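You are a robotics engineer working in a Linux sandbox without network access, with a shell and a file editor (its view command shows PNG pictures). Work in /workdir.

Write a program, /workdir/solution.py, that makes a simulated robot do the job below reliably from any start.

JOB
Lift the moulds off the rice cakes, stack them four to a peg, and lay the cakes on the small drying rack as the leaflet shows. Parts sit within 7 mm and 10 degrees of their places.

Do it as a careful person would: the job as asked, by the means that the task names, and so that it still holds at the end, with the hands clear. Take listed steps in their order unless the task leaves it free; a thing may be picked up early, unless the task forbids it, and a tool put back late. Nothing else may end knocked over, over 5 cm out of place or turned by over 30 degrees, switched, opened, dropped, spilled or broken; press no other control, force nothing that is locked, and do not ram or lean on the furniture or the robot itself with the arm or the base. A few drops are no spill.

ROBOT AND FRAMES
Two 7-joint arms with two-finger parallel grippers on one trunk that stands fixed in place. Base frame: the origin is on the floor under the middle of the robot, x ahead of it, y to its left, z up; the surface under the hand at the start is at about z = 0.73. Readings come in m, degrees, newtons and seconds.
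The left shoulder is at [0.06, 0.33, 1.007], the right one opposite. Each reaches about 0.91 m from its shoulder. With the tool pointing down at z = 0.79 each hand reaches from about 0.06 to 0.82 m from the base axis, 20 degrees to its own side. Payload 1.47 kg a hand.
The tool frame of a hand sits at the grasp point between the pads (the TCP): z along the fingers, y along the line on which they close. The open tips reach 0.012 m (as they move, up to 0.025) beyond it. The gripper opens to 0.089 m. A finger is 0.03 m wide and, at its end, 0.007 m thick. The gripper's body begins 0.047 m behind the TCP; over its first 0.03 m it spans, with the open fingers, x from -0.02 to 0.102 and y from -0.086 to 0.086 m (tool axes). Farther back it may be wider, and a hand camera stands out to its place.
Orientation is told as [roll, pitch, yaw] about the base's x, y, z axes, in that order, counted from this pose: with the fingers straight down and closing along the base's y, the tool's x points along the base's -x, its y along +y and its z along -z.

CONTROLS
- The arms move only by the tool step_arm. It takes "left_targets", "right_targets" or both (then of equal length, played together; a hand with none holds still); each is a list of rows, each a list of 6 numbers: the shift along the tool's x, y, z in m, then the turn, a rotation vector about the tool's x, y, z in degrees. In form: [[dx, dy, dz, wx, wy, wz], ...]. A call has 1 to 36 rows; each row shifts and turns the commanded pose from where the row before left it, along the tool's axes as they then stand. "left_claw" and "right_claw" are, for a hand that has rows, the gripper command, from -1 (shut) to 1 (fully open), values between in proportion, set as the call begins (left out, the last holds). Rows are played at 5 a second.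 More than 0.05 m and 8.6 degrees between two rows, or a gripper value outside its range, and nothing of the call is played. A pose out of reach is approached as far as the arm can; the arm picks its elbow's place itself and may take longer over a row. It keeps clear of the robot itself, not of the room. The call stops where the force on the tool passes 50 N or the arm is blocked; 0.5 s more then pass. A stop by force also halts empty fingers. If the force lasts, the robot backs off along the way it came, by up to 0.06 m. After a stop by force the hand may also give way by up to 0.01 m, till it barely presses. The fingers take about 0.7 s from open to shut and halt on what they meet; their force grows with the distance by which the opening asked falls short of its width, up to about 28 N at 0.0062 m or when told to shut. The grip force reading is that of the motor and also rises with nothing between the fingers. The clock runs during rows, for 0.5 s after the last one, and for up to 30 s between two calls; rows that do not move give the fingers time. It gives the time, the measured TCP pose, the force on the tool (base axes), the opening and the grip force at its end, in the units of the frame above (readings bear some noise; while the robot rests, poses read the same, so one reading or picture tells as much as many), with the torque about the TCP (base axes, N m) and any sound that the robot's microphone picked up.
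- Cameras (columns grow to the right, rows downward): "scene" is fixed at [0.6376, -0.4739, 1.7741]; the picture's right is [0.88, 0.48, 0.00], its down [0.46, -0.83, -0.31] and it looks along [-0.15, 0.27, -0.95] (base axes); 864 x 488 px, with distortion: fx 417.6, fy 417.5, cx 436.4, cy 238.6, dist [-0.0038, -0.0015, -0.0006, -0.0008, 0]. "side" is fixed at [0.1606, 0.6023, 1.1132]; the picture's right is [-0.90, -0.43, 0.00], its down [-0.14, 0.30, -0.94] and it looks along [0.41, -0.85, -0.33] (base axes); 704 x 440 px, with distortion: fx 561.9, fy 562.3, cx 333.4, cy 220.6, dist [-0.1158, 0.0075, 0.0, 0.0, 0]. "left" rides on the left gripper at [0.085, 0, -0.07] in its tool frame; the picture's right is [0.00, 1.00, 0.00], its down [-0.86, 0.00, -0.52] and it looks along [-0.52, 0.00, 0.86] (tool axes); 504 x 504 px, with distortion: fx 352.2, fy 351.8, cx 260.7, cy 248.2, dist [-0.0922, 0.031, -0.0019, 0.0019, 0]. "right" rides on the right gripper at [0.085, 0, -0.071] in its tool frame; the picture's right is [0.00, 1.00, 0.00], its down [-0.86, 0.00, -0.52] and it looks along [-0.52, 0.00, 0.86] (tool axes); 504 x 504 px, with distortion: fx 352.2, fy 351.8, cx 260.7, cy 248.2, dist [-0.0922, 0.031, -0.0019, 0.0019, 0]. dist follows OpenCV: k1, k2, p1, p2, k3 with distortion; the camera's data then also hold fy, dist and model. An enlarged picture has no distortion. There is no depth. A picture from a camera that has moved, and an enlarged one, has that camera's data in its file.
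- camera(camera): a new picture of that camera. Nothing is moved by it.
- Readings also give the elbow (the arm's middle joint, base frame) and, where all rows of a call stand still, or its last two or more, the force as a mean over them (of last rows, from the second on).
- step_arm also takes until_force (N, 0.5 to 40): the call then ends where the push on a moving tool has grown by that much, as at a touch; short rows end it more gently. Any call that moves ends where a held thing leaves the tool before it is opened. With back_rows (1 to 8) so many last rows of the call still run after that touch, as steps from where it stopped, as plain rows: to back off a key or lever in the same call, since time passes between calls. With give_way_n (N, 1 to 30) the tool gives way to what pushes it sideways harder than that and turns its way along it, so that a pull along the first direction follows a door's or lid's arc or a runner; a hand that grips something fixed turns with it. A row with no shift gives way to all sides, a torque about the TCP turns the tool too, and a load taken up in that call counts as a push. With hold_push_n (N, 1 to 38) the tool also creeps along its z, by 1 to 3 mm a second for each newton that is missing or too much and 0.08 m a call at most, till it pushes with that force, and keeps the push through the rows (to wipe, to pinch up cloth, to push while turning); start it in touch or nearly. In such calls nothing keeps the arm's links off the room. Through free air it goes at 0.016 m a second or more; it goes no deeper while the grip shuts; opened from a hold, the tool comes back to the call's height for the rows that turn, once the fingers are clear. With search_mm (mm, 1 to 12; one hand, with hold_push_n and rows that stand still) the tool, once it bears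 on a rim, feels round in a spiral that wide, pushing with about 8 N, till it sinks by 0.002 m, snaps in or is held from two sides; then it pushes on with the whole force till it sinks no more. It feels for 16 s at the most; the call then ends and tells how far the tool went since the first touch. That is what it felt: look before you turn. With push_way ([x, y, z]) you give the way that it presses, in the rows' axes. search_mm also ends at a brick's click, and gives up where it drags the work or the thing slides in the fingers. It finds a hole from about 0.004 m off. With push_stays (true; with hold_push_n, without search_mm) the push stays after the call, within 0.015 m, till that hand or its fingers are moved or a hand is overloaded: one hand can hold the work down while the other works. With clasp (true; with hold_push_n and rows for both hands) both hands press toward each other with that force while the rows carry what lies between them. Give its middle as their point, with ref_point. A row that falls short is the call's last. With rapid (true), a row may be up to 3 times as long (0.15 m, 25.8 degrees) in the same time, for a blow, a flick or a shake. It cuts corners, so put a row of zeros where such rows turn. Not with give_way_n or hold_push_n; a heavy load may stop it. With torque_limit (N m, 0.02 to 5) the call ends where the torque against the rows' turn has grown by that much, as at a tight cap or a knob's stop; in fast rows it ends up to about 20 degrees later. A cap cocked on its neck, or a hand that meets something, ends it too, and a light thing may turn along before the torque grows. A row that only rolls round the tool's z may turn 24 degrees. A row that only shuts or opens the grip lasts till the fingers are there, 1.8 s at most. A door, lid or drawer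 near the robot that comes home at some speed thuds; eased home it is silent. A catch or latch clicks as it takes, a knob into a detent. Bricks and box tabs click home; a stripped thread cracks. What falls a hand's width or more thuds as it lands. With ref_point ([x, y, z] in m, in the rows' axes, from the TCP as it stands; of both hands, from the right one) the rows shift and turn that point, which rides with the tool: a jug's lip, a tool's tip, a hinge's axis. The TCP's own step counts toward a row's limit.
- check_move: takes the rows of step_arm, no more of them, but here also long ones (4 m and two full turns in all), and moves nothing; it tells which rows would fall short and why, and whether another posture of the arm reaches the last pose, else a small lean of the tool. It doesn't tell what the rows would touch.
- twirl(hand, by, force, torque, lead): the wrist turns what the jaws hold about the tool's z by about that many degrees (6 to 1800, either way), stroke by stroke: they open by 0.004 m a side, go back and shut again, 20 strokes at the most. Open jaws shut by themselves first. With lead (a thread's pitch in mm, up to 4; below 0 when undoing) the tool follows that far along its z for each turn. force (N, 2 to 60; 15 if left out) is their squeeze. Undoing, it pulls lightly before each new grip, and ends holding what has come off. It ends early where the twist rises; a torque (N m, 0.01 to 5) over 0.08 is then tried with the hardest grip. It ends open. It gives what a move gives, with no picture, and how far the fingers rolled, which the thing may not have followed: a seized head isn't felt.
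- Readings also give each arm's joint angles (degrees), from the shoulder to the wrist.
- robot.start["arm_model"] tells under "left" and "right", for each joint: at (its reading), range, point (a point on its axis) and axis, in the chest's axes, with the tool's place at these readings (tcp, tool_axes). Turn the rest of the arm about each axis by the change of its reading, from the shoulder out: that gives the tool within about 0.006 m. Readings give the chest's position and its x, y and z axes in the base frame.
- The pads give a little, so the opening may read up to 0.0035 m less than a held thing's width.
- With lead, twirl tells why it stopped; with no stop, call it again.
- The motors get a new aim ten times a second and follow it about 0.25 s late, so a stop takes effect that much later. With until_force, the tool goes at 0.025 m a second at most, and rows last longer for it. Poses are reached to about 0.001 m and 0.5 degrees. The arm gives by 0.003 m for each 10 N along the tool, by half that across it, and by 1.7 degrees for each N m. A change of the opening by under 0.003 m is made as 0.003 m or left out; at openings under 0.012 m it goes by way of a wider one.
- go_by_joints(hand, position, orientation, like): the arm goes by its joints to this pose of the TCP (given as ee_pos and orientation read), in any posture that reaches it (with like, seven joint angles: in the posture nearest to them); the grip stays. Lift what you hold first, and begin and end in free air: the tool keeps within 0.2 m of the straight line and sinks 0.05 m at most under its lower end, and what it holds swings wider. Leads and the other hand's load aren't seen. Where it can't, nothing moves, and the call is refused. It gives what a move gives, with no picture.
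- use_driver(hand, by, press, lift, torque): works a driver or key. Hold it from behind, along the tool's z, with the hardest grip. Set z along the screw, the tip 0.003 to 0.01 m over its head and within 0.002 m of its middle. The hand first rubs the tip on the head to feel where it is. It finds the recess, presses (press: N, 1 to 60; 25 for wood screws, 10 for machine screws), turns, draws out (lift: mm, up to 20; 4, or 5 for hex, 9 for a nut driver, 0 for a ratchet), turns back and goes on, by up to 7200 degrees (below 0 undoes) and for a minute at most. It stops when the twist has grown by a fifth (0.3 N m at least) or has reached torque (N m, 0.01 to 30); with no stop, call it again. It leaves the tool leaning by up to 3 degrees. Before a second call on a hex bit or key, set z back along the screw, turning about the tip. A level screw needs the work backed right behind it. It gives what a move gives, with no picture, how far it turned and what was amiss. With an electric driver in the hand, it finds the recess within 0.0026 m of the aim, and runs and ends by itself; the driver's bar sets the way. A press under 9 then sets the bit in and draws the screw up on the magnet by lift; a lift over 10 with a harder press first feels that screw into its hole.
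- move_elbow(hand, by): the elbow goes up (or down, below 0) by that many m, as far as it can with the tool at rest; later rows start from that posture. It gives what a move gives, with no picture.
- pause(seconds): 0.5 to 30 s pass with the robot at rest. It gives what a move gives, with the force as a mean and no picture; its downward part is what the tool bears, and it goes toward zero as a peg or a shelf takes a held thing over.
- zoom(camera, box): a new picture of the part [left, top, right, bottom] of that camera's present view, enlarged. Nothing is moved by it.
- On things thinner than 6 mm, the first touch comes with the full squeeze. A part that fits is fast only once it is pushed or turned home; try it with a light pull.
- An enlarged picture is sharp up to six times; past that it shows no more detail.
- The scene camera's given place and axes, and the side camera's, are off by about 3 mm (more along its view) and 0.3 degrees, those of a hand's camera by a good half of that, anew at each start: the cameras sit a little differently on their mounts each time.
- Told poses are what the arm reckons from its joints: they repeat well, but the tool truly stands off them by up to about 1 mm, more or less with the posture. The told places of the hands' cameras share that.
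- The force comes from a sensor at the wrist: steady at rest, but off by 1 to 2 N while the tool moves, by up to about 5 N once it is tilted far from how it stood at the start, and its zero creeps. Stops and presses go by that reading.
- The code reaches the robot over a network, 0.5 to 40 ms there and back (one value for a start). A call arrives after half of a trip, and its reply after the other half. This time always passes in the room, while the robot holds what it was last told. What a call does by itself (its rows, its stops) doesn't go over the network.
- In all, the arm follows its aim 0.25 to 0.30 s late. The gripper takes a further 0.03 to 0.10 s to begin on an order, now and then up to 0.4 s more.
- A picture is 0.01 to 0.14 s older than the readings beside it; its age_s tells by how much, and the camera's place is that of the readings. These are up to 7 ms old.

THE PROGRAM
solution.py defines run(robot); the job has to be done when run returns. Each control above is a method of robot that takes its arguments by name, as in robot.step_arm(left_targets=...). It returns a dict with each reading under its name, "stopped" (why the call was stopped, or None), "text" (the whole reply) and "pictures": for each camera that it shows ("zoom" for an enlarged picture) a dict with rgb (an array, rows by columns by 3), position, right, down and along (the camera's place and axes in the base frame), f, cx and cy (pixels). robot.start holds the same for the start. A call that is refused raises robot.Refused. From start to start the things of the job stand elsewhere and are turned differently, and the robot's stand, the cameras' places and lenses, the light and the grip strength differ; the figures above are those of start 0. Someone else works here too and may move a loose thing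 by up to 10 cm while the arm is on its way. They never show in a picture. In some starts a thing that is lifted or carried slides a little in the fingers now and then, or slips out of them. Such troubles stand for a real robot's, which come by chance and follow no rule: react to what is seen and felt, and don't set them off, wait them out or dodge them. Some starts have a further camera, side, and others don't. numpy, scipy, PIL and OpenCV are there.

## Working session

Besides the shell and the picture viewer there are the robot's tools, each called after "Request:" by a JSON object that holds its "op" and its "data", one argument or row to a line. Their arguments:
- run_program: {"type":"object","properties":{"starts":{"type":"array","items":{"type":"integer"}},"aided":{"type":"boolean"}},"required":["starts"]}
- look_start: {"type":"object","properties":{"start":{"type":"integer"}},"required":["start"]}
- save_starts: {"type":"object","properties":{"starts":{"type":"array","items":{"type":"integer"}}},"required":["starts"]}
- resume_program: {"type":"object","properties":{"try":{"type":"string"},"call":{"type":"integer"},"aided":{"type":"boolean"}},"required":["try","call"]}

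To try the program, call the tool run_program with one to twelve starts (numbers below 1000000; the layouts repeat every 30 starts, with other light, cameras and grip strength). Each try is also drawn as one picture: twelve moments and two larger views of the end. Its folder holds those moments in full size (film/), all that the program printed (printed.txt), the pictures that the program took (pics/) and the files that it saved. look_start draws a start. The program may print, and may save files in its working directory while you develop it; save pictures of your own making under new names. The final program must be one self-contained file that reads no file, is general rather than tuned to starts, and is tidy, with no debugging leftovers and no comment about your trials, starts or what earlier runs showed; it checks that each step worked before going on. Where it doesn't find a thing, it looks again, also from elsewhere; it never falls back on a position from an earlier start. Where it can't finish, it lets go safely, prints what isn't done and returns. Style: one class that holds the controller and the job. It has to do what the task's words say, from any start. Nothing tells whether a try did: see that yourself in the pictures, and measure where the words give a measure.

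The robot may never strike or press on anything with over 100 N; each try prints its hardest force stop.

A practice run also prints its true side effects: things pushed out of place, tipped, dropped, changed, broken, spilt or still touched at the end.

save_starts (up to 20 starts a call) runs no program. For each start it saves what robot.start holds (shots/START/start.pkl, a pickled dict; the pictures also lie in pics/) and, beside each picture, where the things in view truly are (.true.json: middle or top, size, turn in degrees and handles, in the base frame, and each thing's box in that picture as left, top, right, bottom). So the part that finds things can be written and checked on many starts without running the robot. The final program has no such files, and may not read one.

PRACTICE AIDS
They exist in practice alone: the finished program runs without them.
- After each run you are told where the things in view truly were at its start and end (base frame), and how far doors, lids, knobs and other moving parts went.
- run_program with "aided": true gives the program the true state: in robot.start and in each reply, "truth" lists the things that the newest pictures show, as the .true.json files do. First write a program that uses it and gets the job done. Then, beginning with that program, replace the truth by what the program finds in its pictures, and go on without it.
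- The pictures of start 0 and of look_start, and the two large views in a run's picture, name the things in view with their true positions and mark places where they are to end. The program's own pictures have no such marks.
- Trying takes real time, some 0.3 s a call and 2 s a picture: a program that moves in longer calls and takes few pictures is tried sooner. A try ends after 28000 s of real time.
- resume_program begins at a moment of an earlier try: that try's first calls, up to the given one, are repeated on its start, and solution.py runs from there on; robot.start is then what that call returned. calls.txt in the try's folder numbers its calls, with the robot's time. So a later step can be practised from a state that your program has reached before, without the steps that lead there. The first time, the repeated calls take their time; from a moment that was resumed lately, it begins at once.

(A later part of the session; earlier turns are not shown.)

```bash
cd /workdir; ls -la . w runs; cat w/proto.py
```

```text
.:
total 32
drwxr-xr-x  7 agent agent 4096 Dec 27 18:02 .
drwxr-xr-x 22 root  root  4096 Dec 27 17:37 ..
drwxr-xr-x  2 agent agent 4096 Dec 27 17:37 pics
drwxr-xr-x  7 agent agent 4096 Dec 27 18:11 runs
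drwxr-xr-x 32 agent agent 4096 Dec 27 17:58 shots
-rw-r--r--  1 agent agent 3360 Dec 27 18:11 solution.py
drwxr-xr-x  3 agent agent 4096 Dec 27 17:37 start0
drwxr-xr-x  2 agent agent 4096 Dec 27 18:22 w

runs:
total 28
drwxr-xr-x 7 agent agent 4096 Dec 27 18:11 .
drwxr-xr-x 7 agent agent 4096 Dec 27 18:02 ..
drwxr-xr-x 4 agent agent 4096 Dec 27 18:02 003_start0
drwxr-xr-x 4 agent agent 4096 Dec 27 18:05 004_start0
drwxr-xr-x 3 agent agent 4096 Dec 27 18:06 005_start1
drwxr-xr-x 4 agent agent 4096 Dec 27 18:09 006_start0
drwxr-xr-x 4 agent agent 4096 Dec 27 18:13 007_start0

w:
total 36720
drwxr-xr-x 2 agent agent    4096 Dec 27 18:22 .
drwxr-xr-x 7 agent agent    4096 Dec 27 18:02 ..
-rw-r--r-- 1 agent agent 3793476 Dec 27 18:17 a.png
-rw-r--r-- 1 agent agent 1136218 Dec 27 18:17 b.png
-rw-r--r-- 1 agent agent 2532170 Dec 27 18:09 c.png
-rw-r--r-- 1 agent agent    2065 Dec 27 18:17 col.py
-rw-r--r-- 1 agent agent    3841 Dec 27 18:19 dims.py
-rw-r--r-- 1 agent agent     757 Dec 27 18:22 fake.py
-rw-r--r-- 1 agent agent    1511 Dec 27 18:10 geo.py
-rw-r--r-- 1 agent agent    1986 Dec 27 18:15 layouts.py
-rw-r--r-- 1 agent agent 6691051 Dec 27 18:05 leaf.png
-rw-r--r-- 1 agent agent 2406293 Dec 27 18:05 leaf_c.png
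-rw-r--r-- 1 agent agent 1776106 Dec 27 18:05 leaf_s.png
-rw-r--r-- 1 agent agent     790 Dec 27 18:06 leafgeo.py
-rw-r--r-- 1 agent agent 3768480 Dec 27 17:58 m0.png
-rw-r--r-- 1 agent agent 3799835 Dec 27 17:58 m1.png
-rw-r--r-- 1 agent agent 3922248 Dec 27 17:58 m2.png
-rw-r--r-- 1 agent agent 3773177 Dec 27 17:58 m3.png
-rw-r--r-- 1 agent agent 3903995 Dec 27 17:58 m4.png
-rw-r--r-- 1 agent agent     580 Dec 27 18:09 mm.py
-rw-r--r-- 1 agent agent    1218 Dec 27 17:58 mont.py
-rw-r--r-- 1 agent agent   17690 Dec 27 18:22 proto.py
-rw-r--r-- 1 agent agent     576 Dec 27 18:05 stitch.py
-rw-r--r-- 1 agent agent    2144 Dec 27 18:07 xlib.py
import time, pickle
from types import SimpleNamespace as Record
import cv2
import numpy as np
from scipy.optimize import linear_sum_assignment
from scipy.spatial.transform import Rotation

np.set_printoptions(precision=4, suppress=True, linewidth=200)

class Job:
    RACK_HALF = np.array([0.155, 0.150])
    MAT_MIDDLE, MAT_HALF = np.array([0.0, -0.034]), np.array([0.143, 0.104])
    MAT_TOP, FRAME_TOP, PEG_TOP = 0.014, 0.018, 0.092
    PEGS = np.array([[-0.070, 0.110], [0.070, 0.110]])
    PEG_RADIUS = 0.0245
    ROWS = {"black": 0.0345, "pink": -0.0345, "white": -0.104}
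    COLUMNS = (-0.1045, -0.035, 0.035, 0.1045)
    TRAY_HALF, TRAY_CORNER, TRAY_FLOOR, TRAY_RIM = np.array([0.154, 0.111]), 0.035, 0.003, 0.028
    MOULD_RADIUS, MOULD_HEIGHT = 0.02925, 0.015
    CAKE_RADIUS, CAKE_HEIGHT = 0.025, 0.018
    YAWS = np.arange(30.0, 331.0, 7.5)
    TILTS = np.array([0.0, 8.0, -8.0, 15.0, -15.0])
    CARRY = 0.130
    JAWS = {"mould": (0.071, 0.054, 0.0585, 0.066), "cake": (0.064, 0.045, 0.045, 0.056)}

    def __init__(self, robot):
        self.robot, self.reading = robot, robot.start
        self.table = 0.73
        self.arms = [self.new_arm(n) for n in ("left", "right")]

    def new_arm(self, name):
        model = self.reading["arm_model"][name]
        joints = np.array(model["point"])
        flange = np.array(model["tcp"]) - joints[4]
        along = flange @ np.array(model["tool_axes"])[:, 2]
        arm = Record(name=name, shoulder=joints[0] + self.reading["chest position"],
                     stretch=np.linalg.norm(joints[3] - joints[0]) + np.linalg.norm(joints[4] - joints[3]),
                     hand_length=along, wrist_offset=np.sqrt(flange @ flange - along ** 2))
        place, _ = self.measured(arm)
        yaw = self.bearing(arm, place) + 180 + model["axis"][6][2] * model["at"][6]
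        arm.pose = np.r_[place, yaw, 0.0]
        self.resync(arm)
        return arm

    def read(self, arm, what): return self.reading[f"{arm.name}_{what}"]

    def measured(self, arm):
        turn = Rotation.from_euler("xyz", self.read(arm, "orientation"), degrees=True)
        return np.array(self.read(arm, "ee_pos")), turn.as_matrix() * [-1, 1, -1]

    def resync(self, arm):
        place, arm.axes = self.measured(arm)
        _, tilt, yaw = self.read(arm, "orientation")
        arm.pose = np.r_[place, yaw + 360 * round((arm.pose[3] - yaw) / 360), tilt]

    @staticmethod
    def bearing(arm, place):
        return np.degrees(np.arctan2(place[..., 1] - arm.shoulder[1], place[..., 0] - arm.shoulder[0]))

    @staticmethod
    def tool_axes(pose):
        angles = np.asarray(pose)[..., [4, 3]]
        turn = Rotation.from_euler("yz", angles.reshape(-1, 2), degrees=True)
        return turn.as_matrix().reshape(angles.shape[:-1] + (3, 3)) * [-1, 1, -1]

    @staticmethod
    def tip(width): return 0.0255 - 2.97 * (width - 0.0227) ** 2

    def move(self, arm, *goals, width=None, guard=None):
        poses, start = [], arm.pose
        for goal in goals:
            way = goal - start
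            if guard:
                shares = np.ones(int(np.linalg.norm(way[:3]) / 0.005) + 1)
            else:
                need = max(np.linalg.norm(way[:3]) / 0.04, np.hypot(*way[3:]) / 8)
                shares = np.r_[0.4, np.ones(int(max(need, 0.2) + 0.2)), 0.4]
            poses += list(start + np.outer(np.cumsum(shares) / shares.sum(), way))
            start = goal
        poses.append(start)
        options = {} if guard is None else {"until_force": guard}
        if width is not None: options[f"{arm.name}_claw"] = float(np.clip(width / 0.0445 - 1, -1, 1))
        t=time.time()
        for first in range(0, len(poses), 36):
            rows = []
            for pose in poses[first:first + 36]:
                axes = self.tool_axes(pose)
                turn = Rotation.from_matrix(arm.axes.T @ axes).as_rotvec(degrees=True)
                rows.append(np.r_[(pose[:3] - arm.pose[:3]) @ arm.axes, turn].round(7).tolist())
                arm.pose, arm.axes = pose, axes
            self.reading = self.robot.step_arm(**{f"{arm.name}_targets": rows}, **options)
            place, axes = self.measured(arm)
            off = np.degrees(Rotation.from_matrix(axes.T @ arm.axes).magnitude())
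            err = (place - arm.pose[:3])*1000
            r=self.reading
            print(f"  mv {arm.name[0]} t={r['clock']} rt={time.time()-t:.1f} n={len(rows)} {arm.pose} err {err.round(1)} {off:.1f} F{self.read(arm,'wrist_force')} w{self.read(arm,'grip_width')} g{self.read(arm,'grasp_force')} J{self.read(arm,'joint angles')} el{self.read(arm,'elbow')} rel{arm.pose[3]-self.bearing(arm,arm.pose):.0f}", r['stopped'] or '', [(k,r[k]) for k in r if not k.startswith(('left_','right_','chest','stopped')) and 'allow' not in k and k not in('text','clock','pictures','truth')] or '')
            if self.reading["stopped"] or np.linalg.norm(place - arm.pose[:3]) > 0.003 or off > 1.5:
                self.resync(arm)
                return False
        return True

    def set_jaws(self, arm, width): return self.move(arm, width=width)

    def hand_points(self, width):
        half, tip = width / 2, self.tip(width)
        pad = [(x, half + y, tip - z) for x in (-0.015, -0.0075, 0, 0.0075, 0.015) for y in (0, 0.007) for z in (0, 0.012, 0.025, 0.04)]
        back = [(x, half + 0.0135, tip - z) for x in (-0.009, 0, 0.009) for z in (0.008, 0.02, 0.035)]
        link = [(x, half + 0.02 + 0.028 * s, tip - 0.045 - 0.033 * s) for x in (-0.012, 0.012) for s in (0, 0.33, 0.67, 1)]
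        palm = [(x, y, -0.047) for x in (-0.02, 0.005, 0.03) for y in (0, 0.018, 0.036, 0.052)]
        camera = [(x, 0.016, z) for x, z in ((0.07, -0.078), (0.09, -0.065), (0.11, -0.09), (-0.055, -0.08))]
        side = np.array(pad + back + link + palm + camera)
        return np.vstack([side, side * [1, -1, 1]])

    @staticmethod
    def to_local(frame, points):
        c, s = np.cos(frame[2]), np.sin(frame[2])
        return (points[..., :2] - frame[:2]) @ np.array([[c, -s], [s, c]])

    @staticmethod
    def to_base(frame, points):
        c, s = np.cos(frame[2]), np.sin(frame[2])
        return np.asarray(points) @ np.array([[c, s], [-s, c]]) + frame[:2]

    @staticmethod
    def outside(points, half, corner=0.0):
        beyond = np.abs(points) - half + corner
        return np.linalg.norm(np.maximum(beyond, 0), axis=-1) + np.minimum(beyond.max(-1), 0) - corner

    def clearance(self, points, spare):
        height = points[..., 2] - self.table
        gaps = []
        for tray in self.trays:
            edge = self.outside(self.to_local(tray, points), self.TRAY_HALF, self.TRAY_CORNER)
            wall = 0.009 + 0.019 * np.clip((self.TRAY_RIM - height) / (self.TRAY_RIM - self.TRAY_FLOOR), 0, 1)
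            gaps.append(np.maximum(height - self.TRAY_RIM, np.maximum(edge, -edge - wall)))
        local = self.to_local(self.rack, points)
        frame = np.maximum(self.outside(local, self.RACK_HALF), -self.outside(local - self.MAT_MIDDLE, self.MAT_HALF))
        gaps.append(np.maximum(height - self.FRAME_TOP, frame))
        posts = [(peg, self.MOULD_RADIUS, self.PEG_TOP) for peg in self.to_base(self.rack, self.PEGS)]
        posts += [(p.place, self.MOULD_RADIUS if p.kind == "mould" else self.CAKE_RADIUS, p.base + self.CAKE_HEIGHT) for p in self.parts]
        for middle, radius, top in posts:
            if min(np.linalg.norm(middle - s) for s in spare) > 0.012:
                gaps.append(np.maximum(height - top, np.linalg.norm(points[..., :2] - middle, axis=-1) - radius))
        return np.min(gaps, axis=(0, -1))

    def headroom(self, points):
        lean = 0.45 * (points[..., 2] - self.table)
        gaps = []
        for frame, half in [(self.rack, self.RACK_HALF)] + [(t, self.TRAY_HALF) for t in self.trays]:
            ahead = np.array([np.cos(frame[2]), -np.sin(frame[2])])
            axis = np.argmax(np.abs(ahead))
            local = self.to_local(frame, points)
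            gaps.append((np.abs(local[..., 1 - axis]) - half[1 - axis], half[axis] + lean - local[..., axis] * np.sign(ahead[axis])))
        aside, far = np.array(gaps).swapaxes(0, 1)
        far = np.take_along_axis(far, aside.argmin(0)[None], 0)[0]
        wall = points[..., 1] - min(t[1] for t in self.trays) + self.TRAY_HALF[1] + 0.03
        return np.minimum(far, wall).min(-1)

    def slack(self, arm, poses):
        down = self.tool_axes(poses)[..., 2]
        wrist = poses[..., :3] - arm.hand_length * down - arm.shoulder
        along = (wrist * down).sum(-1)
        across = np.linalg.norm(wrist - along[..., None] * down, axis=-1) - arm.wrist_offset
        return arm.stretch - np.hypot(along, across)

    def grip_pose(self, place, base, yaw, tilt, width):
        lean, tip = np.radians(tilt), self.tip(width)
        back = (tip - 0.006) * np.sin(lean)
        return np.stack(np.broadcast_arrays(place[0] + back * np.cos(np.radians(yaw)), place[1] + back * np.sin(np.radians(yaw)),
                        self.table + base + 0.0025 + tip * np.cos(lean) + 0.015 * np.abs(np.sin(lean)), yaw, tilt), -1)

    def stances(self, arm, place, base, opening, held, spare):
        poses = self.grip_pose(place, base, self.bearing(arm, place) + self.YAWS[None], self.TILTS[:, None], held)
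        hand = np.vstack([self.hand_points(opening), self.hand_points(held)[::3]])
        points = poses[..., None, :3] + hand @ self.tool_axes(poses).swapaxes(-1, -2)
        room, head = self.clearance(points, spare), self.headroom(points)
        slack = self.slack(arm, self.raised(poses))
        cost = (np.maximum(1 - room / 0.009, 0) ** 2 * 20 + np.maximum(1 - head / 0.02, 0) ** 2 * 5 + np.maximum(1 - slack / 0.05, 0) ** 2 * 5
                + np.maximum(np.abs(self.YAWS - 180) / 30 - 4, 0) ** 2 * 3 + (self.TILTS[:, None] / 15) ** 2 + (self.TILTS[:, None] < 0) * 0.5)
        return poses, np.where((room > 0.001) & (head > 0) & (slack > 0.01), cost, np.inf), room

    def raised(self, pose):
        pose = np.array(pose); pose[..., 2] = self.table + self.CARRY; return pose

    def route(self, arm, pick, put):
        first = pick[1] + np.abs(pick[0][..., 3] - arm.pose[3]) / 120
        cost = first[:, :, None] + put[1][:, None, :] + np.abs(pick[0][:, :, None, 3] - put[0][:, None, :, 3]) / 60
        t, i, j = np.unravel_index(cost.argmin(), cost.shape)
        return Record(arm=arm, cost=cost[t, i, j], pick=pick[0][t, i], put=put[0][t, j], rooms=(pick[2][t,i],put[2][t,j]))

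    def plan(self, parts, places, base, due):
        opening, _, held, loose = self.JAWS["mould" if parts[0].kind == "mould" else "cake"]
        routes = []
        for arm in self.arms:
            picks = [self.stances(arm, p.place, p.base, opening, held, [p.place]) for p in parts]
            puts = [self.stances(arm, q, base, loose, held, [q]) for q in places]
            routes.append([[self.route(arm, a, b) for b in puts] for a in picks])
        cost = np.minimum([[[r.cost + (r.arm is not self.active) * 0.7 for r in row] for row in table] for table in routes], 100)
        pairs = zip(*linear_sum_assignment(cost.min(0)))
        i, j = min(((i, j) for i, j in pairs if due[j]), key=lambda ij: cost.min(0)[ij])
        route = routes[cost[:, i, j].argmin()][i][j]
        route.part, route.index = parts[i], j
        return route

    def park(self, arm):
        tray = self.trays[self.arms.index(arm)]
        place = np.array([0.33, tray[1] + 0.30, 1.0]) if arm.name == "left" else np.array([min(tray[0] - 0.12, 0.4), tray[1], 1.0])
        yaw = self.bearing(arm, place)
        return self.move(arm, np.r_[place, np.clip(arm.pose[3], yaw + 50, yaw + 310), 0])

class Proto(Job):
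    def pic(self, arm, tag, camera=None):
        r = self.robot.camera(camera=camera or arm.name)
        p = r['pictures'][camera or arm.name]
        self.n += 1
        p = dict(p, truth=r['truth'], cur={k: v for k, v in self.reading.items() if k not in ('pictures','arm_model')}, hand=arm.name, tag=tag, note=self.note)
        rgb = p.pop('rgb'); cv2.imwrite(f'{self.n:03d}_{tag}.png', rgb[..., ::-1]); pickle.dump(p, open(f'{self.n:03d}_{tag}.pkl', 'wb'))
        moved = False
        for t in r['truth']:
            if 'rack' in t['name']:
                new = np.r_[t['centre'][:2], np.radians(t['yaw'])]
                if np.abs(new - self.rack).max() > 1e-4: print('RACK MOVED', self.rack, new, tag); moved = True
                self.rack = new
        self.truth = r['truth']
        return moved

    def run(self, count):
        self.n = 0; self.note = None
        th = self.reading['truth']; th = list({(t['name'], tuple(t['centre'])): t for t in th}.values())
        rack = [t for t in th if 'rack' in t['name']][0]; self.rack = np.r_[rack['centre'][:2], np.radians(rack['yaw'])]
        cakes = [(t['name'].split()[0], np.array(t['centre'][:2])) for t in th if 'cake' in t['name']]
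        rings = [np.array(t['centre'][:2]) for t in th if 'mould' in t['name']]
        R = [(k, p) for k, p in cakes if p[1] < self.rack[1]]
        pk = [p for k, p in R if k == 'pink'][0]; bl = [p for k, p in R if k == 'black'][0]
        ws = sorted([p for k, p in R if k == 'white'], key=lambda p: p[0])
        ex = ((ws[1] - pk) + (bl - ws[0])) / 2; ex *= 0.086 / np.linalg.norm(ex)
        cakes += [('black', ws[1] + ex), ('pink', bl + ex)]; rings += [bl, ws[1] + ex, bl + ex]
        self.parts = [Record(kind=k, place=p, base=0.003) for k, p in cakes + [('mould', p) for p in rings]]
        self.trays = []
        for s in (1, -1):
            P = np.array([p for k, p in cakes if s * (p[1] - self.rack[1]) > 0]); v = np.linalg.svd(P - P.mean(0))[2][0]; v *= np.sign(v[0])
            self.trays.append(np.r_[P.mean(0), np.arctan2(v[1], v[0])])
        print(self.trays, [vars(a) for a in self.arms])
        self.active = None
        for arm, tray in zip(self.arms, self.trays):
            for rel in (60, 170, 280):
                yaw = self.bearing(arm, tray) + rel; d = np.array([np.cos(np.radians(yaw)), np.sin(np.radians(yaw))])
                self.move(arm, np.r_[tray[:2] + 0.04 * d, 0.95, yaw, 12 if rel==170 else 0], width=0.089); self.pic(arm, 'tray')
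            self.park(arm)
        self.active = arm = self.arms[1]
        yaw = self.bearing(arm, self.rack) + 200; d = np.array([np.cos(np.radians(yaw)), np.sin(np.radians(yaw))])
        self.move(arm, np.r_[self.rack[:2] + 0.06 * d, 1.03, yaw, 15]); self.pic(arm, 'rack')
        stack = [0, 0]; todo = {k: list(range(4)) for k in self.ROWS}; done = []
        for k in range(count):
            rings = [p for p in self.parts if p.kind == 'mould']
            t=time.time()
            if rings:
                pegs = [i for i in (0, 1) for _ in range(4 - stack[i])]
                r = self.plan(rings, [self.to_base(self.rack, self.PEGS[i]) for i in pegs], self.FRAME_TOP+0.012, [stack[i] == min(stack) for i in pegs])
                peg = pegs[r.index]; local = self.PEGS[peg]; base = self.FRAME_TOP + 0.015 * stack[peg]; jaws = self.JAWS['mould']
            else:
                kind = [k for k in self.ROWS if any(p.kind == k and p.base < 0.01 for p in self.parts)][0]
                r = self.plan([p for p in self.parts if p.kind == kind and p.base < 0.01], [self.to_base(self.rack, [self.COLUMNS[i], self.ROWS[kind]]) for i in todo[kind]], self.MAT_TOP, [True] * 4)
                col = todo[kind][r.index]; local = np.array([self.COLUMNS[col], self.ROWS[kind]]); base = self.MAT_TOP + 0.0005; jaws = self.JAWS['cake']
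            print('PLAN', r.part, r.arm.name, round(r.cost, 2), r.pick, r.put, np.round(r.rooms,4), round(time.time()-t,2))
            if not np.isfinite(r.cost): self.parts = [p for p in self.parts if p is not r.part]; continue
            arm = r.arm; self.note = dict(kind=r.part.kind, src=r.part.place, local=local, base=base, stack=list(stack))
            if arm is not self.active: self.park(self.active); self.active = arm
            self.move(arm, self.raised(r.pick), width=jaws[0]); self.pic(arm, 'hover')
            self.move(arm, r.pick, guard=3); self.set_jaws(arm, jaws[1]); self.pic(arm, 'grip')
            self.parts = [p for p in self.parts if p is not r.part]
            put = lambda: self.grip_pose(self.to_base(self.rack, local), base, *r.put[3:], jaws[2])
            ok = self.move(arm, self.raised(r.pick), self.raised(put()))
            if not ok and self.reading['stopped']:
                print('SLIP?', self.reading['text']); self.robot.pause(seconds=1); self.pic(arm, 'lost'); print(self.truth)
                self.move(arm, self.raised(arm.pose) + [0, 0, 0.08, 0, 0], width=0.089); self.pic(arm, 'lost2'); self.pic(arm,'lost3','scene'); continue
            while self.pic(arm, 'carry'): self.move(arm, self.raised(put()))
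            self.move(arm, put(), guard=4); self.pic(arm, 'low')
            self.set_jaws(arm, jaws[3]); self.move(arm, self.raised(arm.pose)); self.pic(arm, 'after')
            for t in self.truth:
                l = self.to_local(self.rack, np.array(t['centre']))
                if np.linalg.norm(l - local) < 0.02: print('   RESULT', t['name'], (l - local) * 1000, t['foot_top_z'], t['tilt'])
            if rings: stack[peg] += 1
            else: todo[kind].remove(col); self.parts.append(Record(kind=kind, place=self.to_base(self.rack, local), base=self.MAT_TOP))
        if arm is self.arms[0]: self.park(arm)
        arm = self.arms[1]
        yaw = self.bearing(arm, self.rack) + 200; d = np.array([np.cos(np.radians(yaw)), np.sin(np.radians(yaw))])
        self.move(arm, np.r_[self.rack[:2] + 0.06 * d, 1.03, yaw, 15], width=0.089); self.pic(arm, 'rack')
        self.park(arm)

def run(robot):
    Proto(robot).run(20)
```

```bash
cd /workdir; cat w/geo.py w/layouts.py w/fake.py w/mm.py; cat w/dims.py | head -120
```

```text
import pickle,numpy as np,cv2
def L(f): return pickle.load(open(f,'rb'))
def proj(p,P):
    d=np.asarray(P,float)-p['position']; z=d@p['along']; x=d@p['right']/z; y=d@p['down']/z
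    k=p.get('dist',None)
    if k is not None:
        r2=x*x+y*y; a=1+k[0]*r2+k[1]*r2*r2
        x,y=x*a+2*k[2]*x*y+k[3]*(r2+2*x*x), y*a+k[2]*(r2+2*y*y)+2*k[3]*x*y
    return np.stack([p['cx']+p['f']*x,p['cy']+p.get('fy',p['f'])*y],-1)
def ray(p,u,v):
    K=np.array([[p['f'],0,p['cx']],[0,p.get('fy',p['f']),p['cy']],[0,0,1]])
    x=cv2.undistortPoints(np.array([[[u,v]]],float),K,np.array(p.get('dist',np.zeros(5)),float))[0,0]
    d=p['right']*x[0]+p['down']*x[1]+p['along'];return p['position'],d/np.linalg.norm(d)
def tri(*rs):
    A=sum(np.eye(3)-np.outer(d,d) for o,d in rs);b=sum((np.eye(3)-np.outer(d,d))@o for o,d in rs);return np.linalg.solve(A,b)
def onz(p,u,v,z):
    o,d=ray(p,u,v); return o+d*(z-o[2])/d[2]
def ortho(p,c,yaw,z,half,res):
    a=np.radians(yaw); ex=np.array([np.cos(a),np.sin(a)]); ey=np.array([-ex[1],ex[0]])
    g=np.arange(-half,half+res/2,res); X,Y=np.meshgrid(g,-g)
    P=np.dstack([c[0]+X*ex[0]+Y*ey[0],c[1]+X*ex[1]+Y*ey[1],np.full_like(X,z)])
    uv=proj(p,P).astype(np.float32)
    return cv2.remap(p['rgb'],uv[...,0],uv[...,1],cv2.INTER_CUBIC)
def grid(im,half,res,step=0.05):
    im=im.copy()
    for t in np.arange(-round(half/step)*step,half+1e-9,step):
        k=int(round((t+half)/res))
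        if 0<=k<im.shape[0]:
            im[k,::4]=(255,255,0); im[::4,k]=(255,255,0)
    return im
import json,pickle,numpy as np
def truth(i):
    th={}
    for c in ('scene','left','right','side'):
        for t in json.load(open(f'/workdir/shots/{i}/pics/000_{c}.true.json'))['things']:
            th[(t['name'],tuple(t['centre']))]=t
    th=list(th.values())
    rack=[t for t in th if 'rack' in t['name']][0]
    ry=rack['centre'][1]
    cakes=[(t['name'].split()[0],np.array(t['centre'][:2])) for t in th if 'cake' in t['name']]
    rings=[np.array(t['centre'][:2]) for t in th if 'mould' in t['name']]
    R=[(k,p) for k,p in cakes if p[1]<ry]
    pk=[p for k,p in R if k=='pink'][0]; bl=[p for k,p in R if k=='black'][0]
    ws=sorted([p for k,p in R if k=='white'],key=lambda p:p[0])
    ex=((ws[1]-pk)+(bl-ws[0]))/2; ex*=0.086/np.linalg.norm(ex)
    cakes+=[('black',ws[1]+ex),('pink',bl+ex)]; rings+=[bl,ws[1]+ex,bl+ex]
    return dict(rack=np.r_[rack['centre'][:2],np.radians(rack['yaw'])],cakes=cakes,rings=rings)
if __name__=='__main__':
    S={'L':np.array([.06,.33]),'R':np.array([.06,-.33])}
    for i in range(30):
        t=truth(i); x,y,a=t['rack']; M=np.array([[np.cos(a),-np.sin(a)],[np.sin(a),np.cos(a)]]); W=lambda u,v:np.array([x,y])+M@[u,v]
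        def cost(p,q): return min((max(np.linalg.norm(p-s),np.linalg.norm(q-s)),h) for h,s in S.items())
        from scipy.optimize import linear_sum_assignment as lsa
        out=[]
        for name,src,dst in [('ring',t['rings'],[W(s*.0687,.109) for s in(-1,1)]*4)]+[(k,[p for c,p in t['cakes'] if c==k],[W(u,v) for u in(-.102,-.034,.034,.102)]) for k,v in(('black',.034),('pink',-.034),('white',-.102))]:
            C=np.array([[cost(p,q)[0] for q in dst] for p in src]); r,c=lsa(C**20)
            out.append(f"{name} {C[r,c].max():.3f} {''.join(sorted(cost(src[a],dst[b])[1] for a,b in zip(r,c)))}")
        P=np.array([p for k,p in t['cakes']])
        print(i,np.round(t['rack'][:2],2),round(np.degrees(a)),out,'x',P[:,0].min().round(2),P[:,0].max().round(2),'y',P[:,1].min().round(2),P[:,1].max().round(2))
import sys,pickle,json,numpy as np,io,contextlib
sys.path.insert(0,'/workdir/w')
import proto
from scipy.spatial.transform import Rotation as Rot
class P(proto.Proto):
    def pic(s,*a): s.truth=[]; return False
    def move(s,arm,*g,**k):
        if g: arm.pose=g[-1]
        return True
for i in map(int,sys.argv[1:]):
    st=pickle.load(open(f'shots/{i}/start.pkl','rb')); st['truth']=[t for c in st['pictures'] for t in json.load(open(f'shots/{i}/pics/000_{c}.true.json'))['things']]
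    f=io.StringIO()
    with contextlib.redirect_stdout(f): P(proto.Record(start=st)).run(20)
    print(i); 
    for l in f.getvalue().split('\n'):
        if l.startswith('PLAN'): print(' '.join(l.replace('PLAN namespace(kind=','').replace('place=array','').split()))
import sys,cv2,numpy as np
# usage: mm.py out cols scale files...
out,cols,sc=sys.argv[1],int(sys.argv[2]),float(sys.argv[3])
ims=[]
for f in sys.argv[4:]:
    m=cv2.imread(f); m=cv2.resize(m,None,fx=sc,fy=sc,interpolation=cv2.INTER_AREA if sc<1 else cv2.INTER_CUBIC); cv2.putText(m,f.split('/')[-1][:-4],(4,14),0,.5,(0,255,255),1); ims.append(m)
H=max(m.shape[0] for m in ims);W=max(m.shape[1] for m in ims)
o=np.zeros((H*((len(ims)+cols-1)//cols),W*cols,3),np.uint8)
for k,m in enumerate(ims): o[k//cols*H:k//cols*H+m.shape[0],k%cols*W:k%cols*W+m.shape[1]]=m
cv2.imwrite(out,o)
import sys; sys.path.insert(0,'w')
from geo import *
from xlib import Rof
from scipy.optimize import least_squares
from scipy.spatial.transform import Rotation as Rot
np.set_printoptions(precision=2,suppress=True,linewidth=200)
MODE=sys.argv[1]
d='runs/006_start0/'
V=[L(d+n+'.pkl') for n in ('r0','r1','r2','r3','t0','t1','l0')]+[L('runs/007_start0/'+n+'.pkl') for n in ('a0','a4')]
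s=L('shots/0/start.pkl'); p=s['pictures']['right']; p['cur']=s; V.append(p)
names='r0 r1 r2 r3 t0 t1 l0 a0 a4 st'.split()
a=np.arcsin(0.5178); M0=np.array([[0,1,0],[-np.cos(a),0,-np.sin(a)],[-np.sin(a),0,np.cos(a)]])
for p in V: p['F']=cv2.GaussianBlur(np.log(p['rgb'].astype(np.float32)+15),(0,0),0.8)
def cam(p,c):
    q=dict(p)
    if MODE=='told': A=np.array([p['right'],p['down'],p['along']]); o=p['position']
    else:
        R=Rof(p['cur']['right_orientation']); A=M0@R.T; o=np.array(p['cur']['right_ee_pos'])+R@[.085,0,-.07]
    q['position']=o+c[:3]@A/1000; A=Rot.from_rotvec(c[3:6],degrees=True).as_matrix()@A
    q['right'],q['down'],q['along']=A; return q
keys=dict(cx=0,cy=0,cz=0,rx=0,ry=0,rz=0,X=646,Y=-180,yaw=90,W=153,D=148,zf=750,zb=747,B=70,fw=10,px=68.7,py=109,pr=19.5,pz=822,ro=29.3,ri=26.8,rz_=748,x0=618,y0=-441,x1=608,y1=-526,x2=703.4,y2=-451.4,x3=693.2,y3=-536.5)
K=list(keys); x0=np.array([float(v) for v in keys.values()])
def model(x,rack):
    k=dict(zip(K,x)); P=[];T=[];tag=[]
    def line(a,b,t,n=25):
        s=np.linspace(.05,.95,n)[:,None];a=np.array(a,float);b=np.array(b,float);P.append(a+s*(b-a));T.append(np.tile((b-a)/np.linalg.norm(b-a),(n,1)));tag.extend([t]*n)
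    def circ(c,r,t,n=40):
        a=np.linspace(0,2*np.pi,n,endpoint=False);P.append(np.array(c)+r*np.c_[np.cos(a),np.sin(a),0*a]);T.append(np.c_[-np.sin(a),np.cos(a),0*a]);tag.extend([t]*n)
    W,D,B,zf,zb,fw=k['W'],k['D'],k['B'],k['zf'],k['zb'],k['fw']
    for s in(-1,1):
        line([s*W,-D,zf],[s*W,B,zf],'side');line([s*W,B,zb],[s*W,D,zb],'bside',10);line([s*(W-fw),-D+fw,zf],[s*(W-fw),B,zf],'iside');circ([s*k['px'],k['py'],k['pz']],k['pr'],'peg')
    line([-W,-D,zf],[W,-D,zf],'front');line([-W,-D+fw,zf],[W,-D+fw,zf],'ifront');line([-W,D,zb],[W,D,zb],'back');line([-W,B,zb],[W,B,zb],'board')
    R=Rot.from_euler('z',k['yaw'],degrees=True).as_matrix()
    P=[q@R.T+[k['X'],k['Y'],0 if rack else -5000] for q in P];T=[q@R.T for q in T]
    for i in range(4):
        circ([k[f'x{i}'],k[f'y{i}'],k['rz_']],k['ro'],'ro');circ([k[f'x{i}'],k[f'y{i}'],k['rz_']],k['ri'],'ri')
    return np.vstack(P)/1000,np.vstack(T),np.array(tag)
x=x0.copy()
for it,reach in enumerate((6,4,3,2,2,2)):
    obs=[]
    for p,nm in zip(V,names):
        P,T,tag=model(x,nm[0]!='a');q=cam(p,x);u=proj(q,P);t=proj(q,P+T*1e-4)-u;n=np.c_[-t[:,1],t[:,0]];n/=np.linalg.norm(n,axis=1)[:,None]
        dd=P-q['position']
        ok=(u>8).all(1)&(u<495).all(1)&~((u[:,1]>280)&((u[:,0]<185)|(u[:,0]>340)))&(dd@q['along']>0.7*np.linalg.norm(dd,axis=1))&(P[:,2]>0)
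        if it<2: ok&=(tag!='ri')
        o=np.arange(-reach,reach+.01,.25);S=(u[:,None]+o[None,:,None]*n[:,None]).astype(np.float32)
        pr=cv2.remap(p['F'],S[...,0],S[...,1],cv2.INTER_CUBIC);g=np.gradient(pr,axis=1);g=np.linalg.norm(g-0.6*g.mean(2,keepdims=True),axis=2)
        j=g.argmax(1);ok&=(j>0)&(j<len(o)-1)&(g.max(1)>0.004)
        obs.append((ok,u+o[j][:,None]*n,n))
    def res(x,split=False):
        r=[]
        for p,nm,(ok,u,n) in zip(V,names,obs):
            P,T,tag=model(x,nm[0]!='a');r.append(((proj(cam(p,x),P[ok])-u[ok])*n[ok]).sum(1))
        if split: return r
        pri=np.r_[(x-x0)[:3]/3,(x-x0)[3:6]/.25,(x-x0)[K.index('rz_')]/0.1,(x-x0)/50]
        return np.r_[np.concatenate(r)/2,pri]
    x=least_squares(res,x,loss='soft_l1',f_scale=0.3).x
print({k:round(float(v),2) for k,v in zip(K,x)})
print([(n,len(r),round(float(np.median(abs(r))),2)) for n,r in zip(names,res(x,True))])
```

```bash
cd /workdir; cp w/proto.py solution.py
```

```text
(no output)
```

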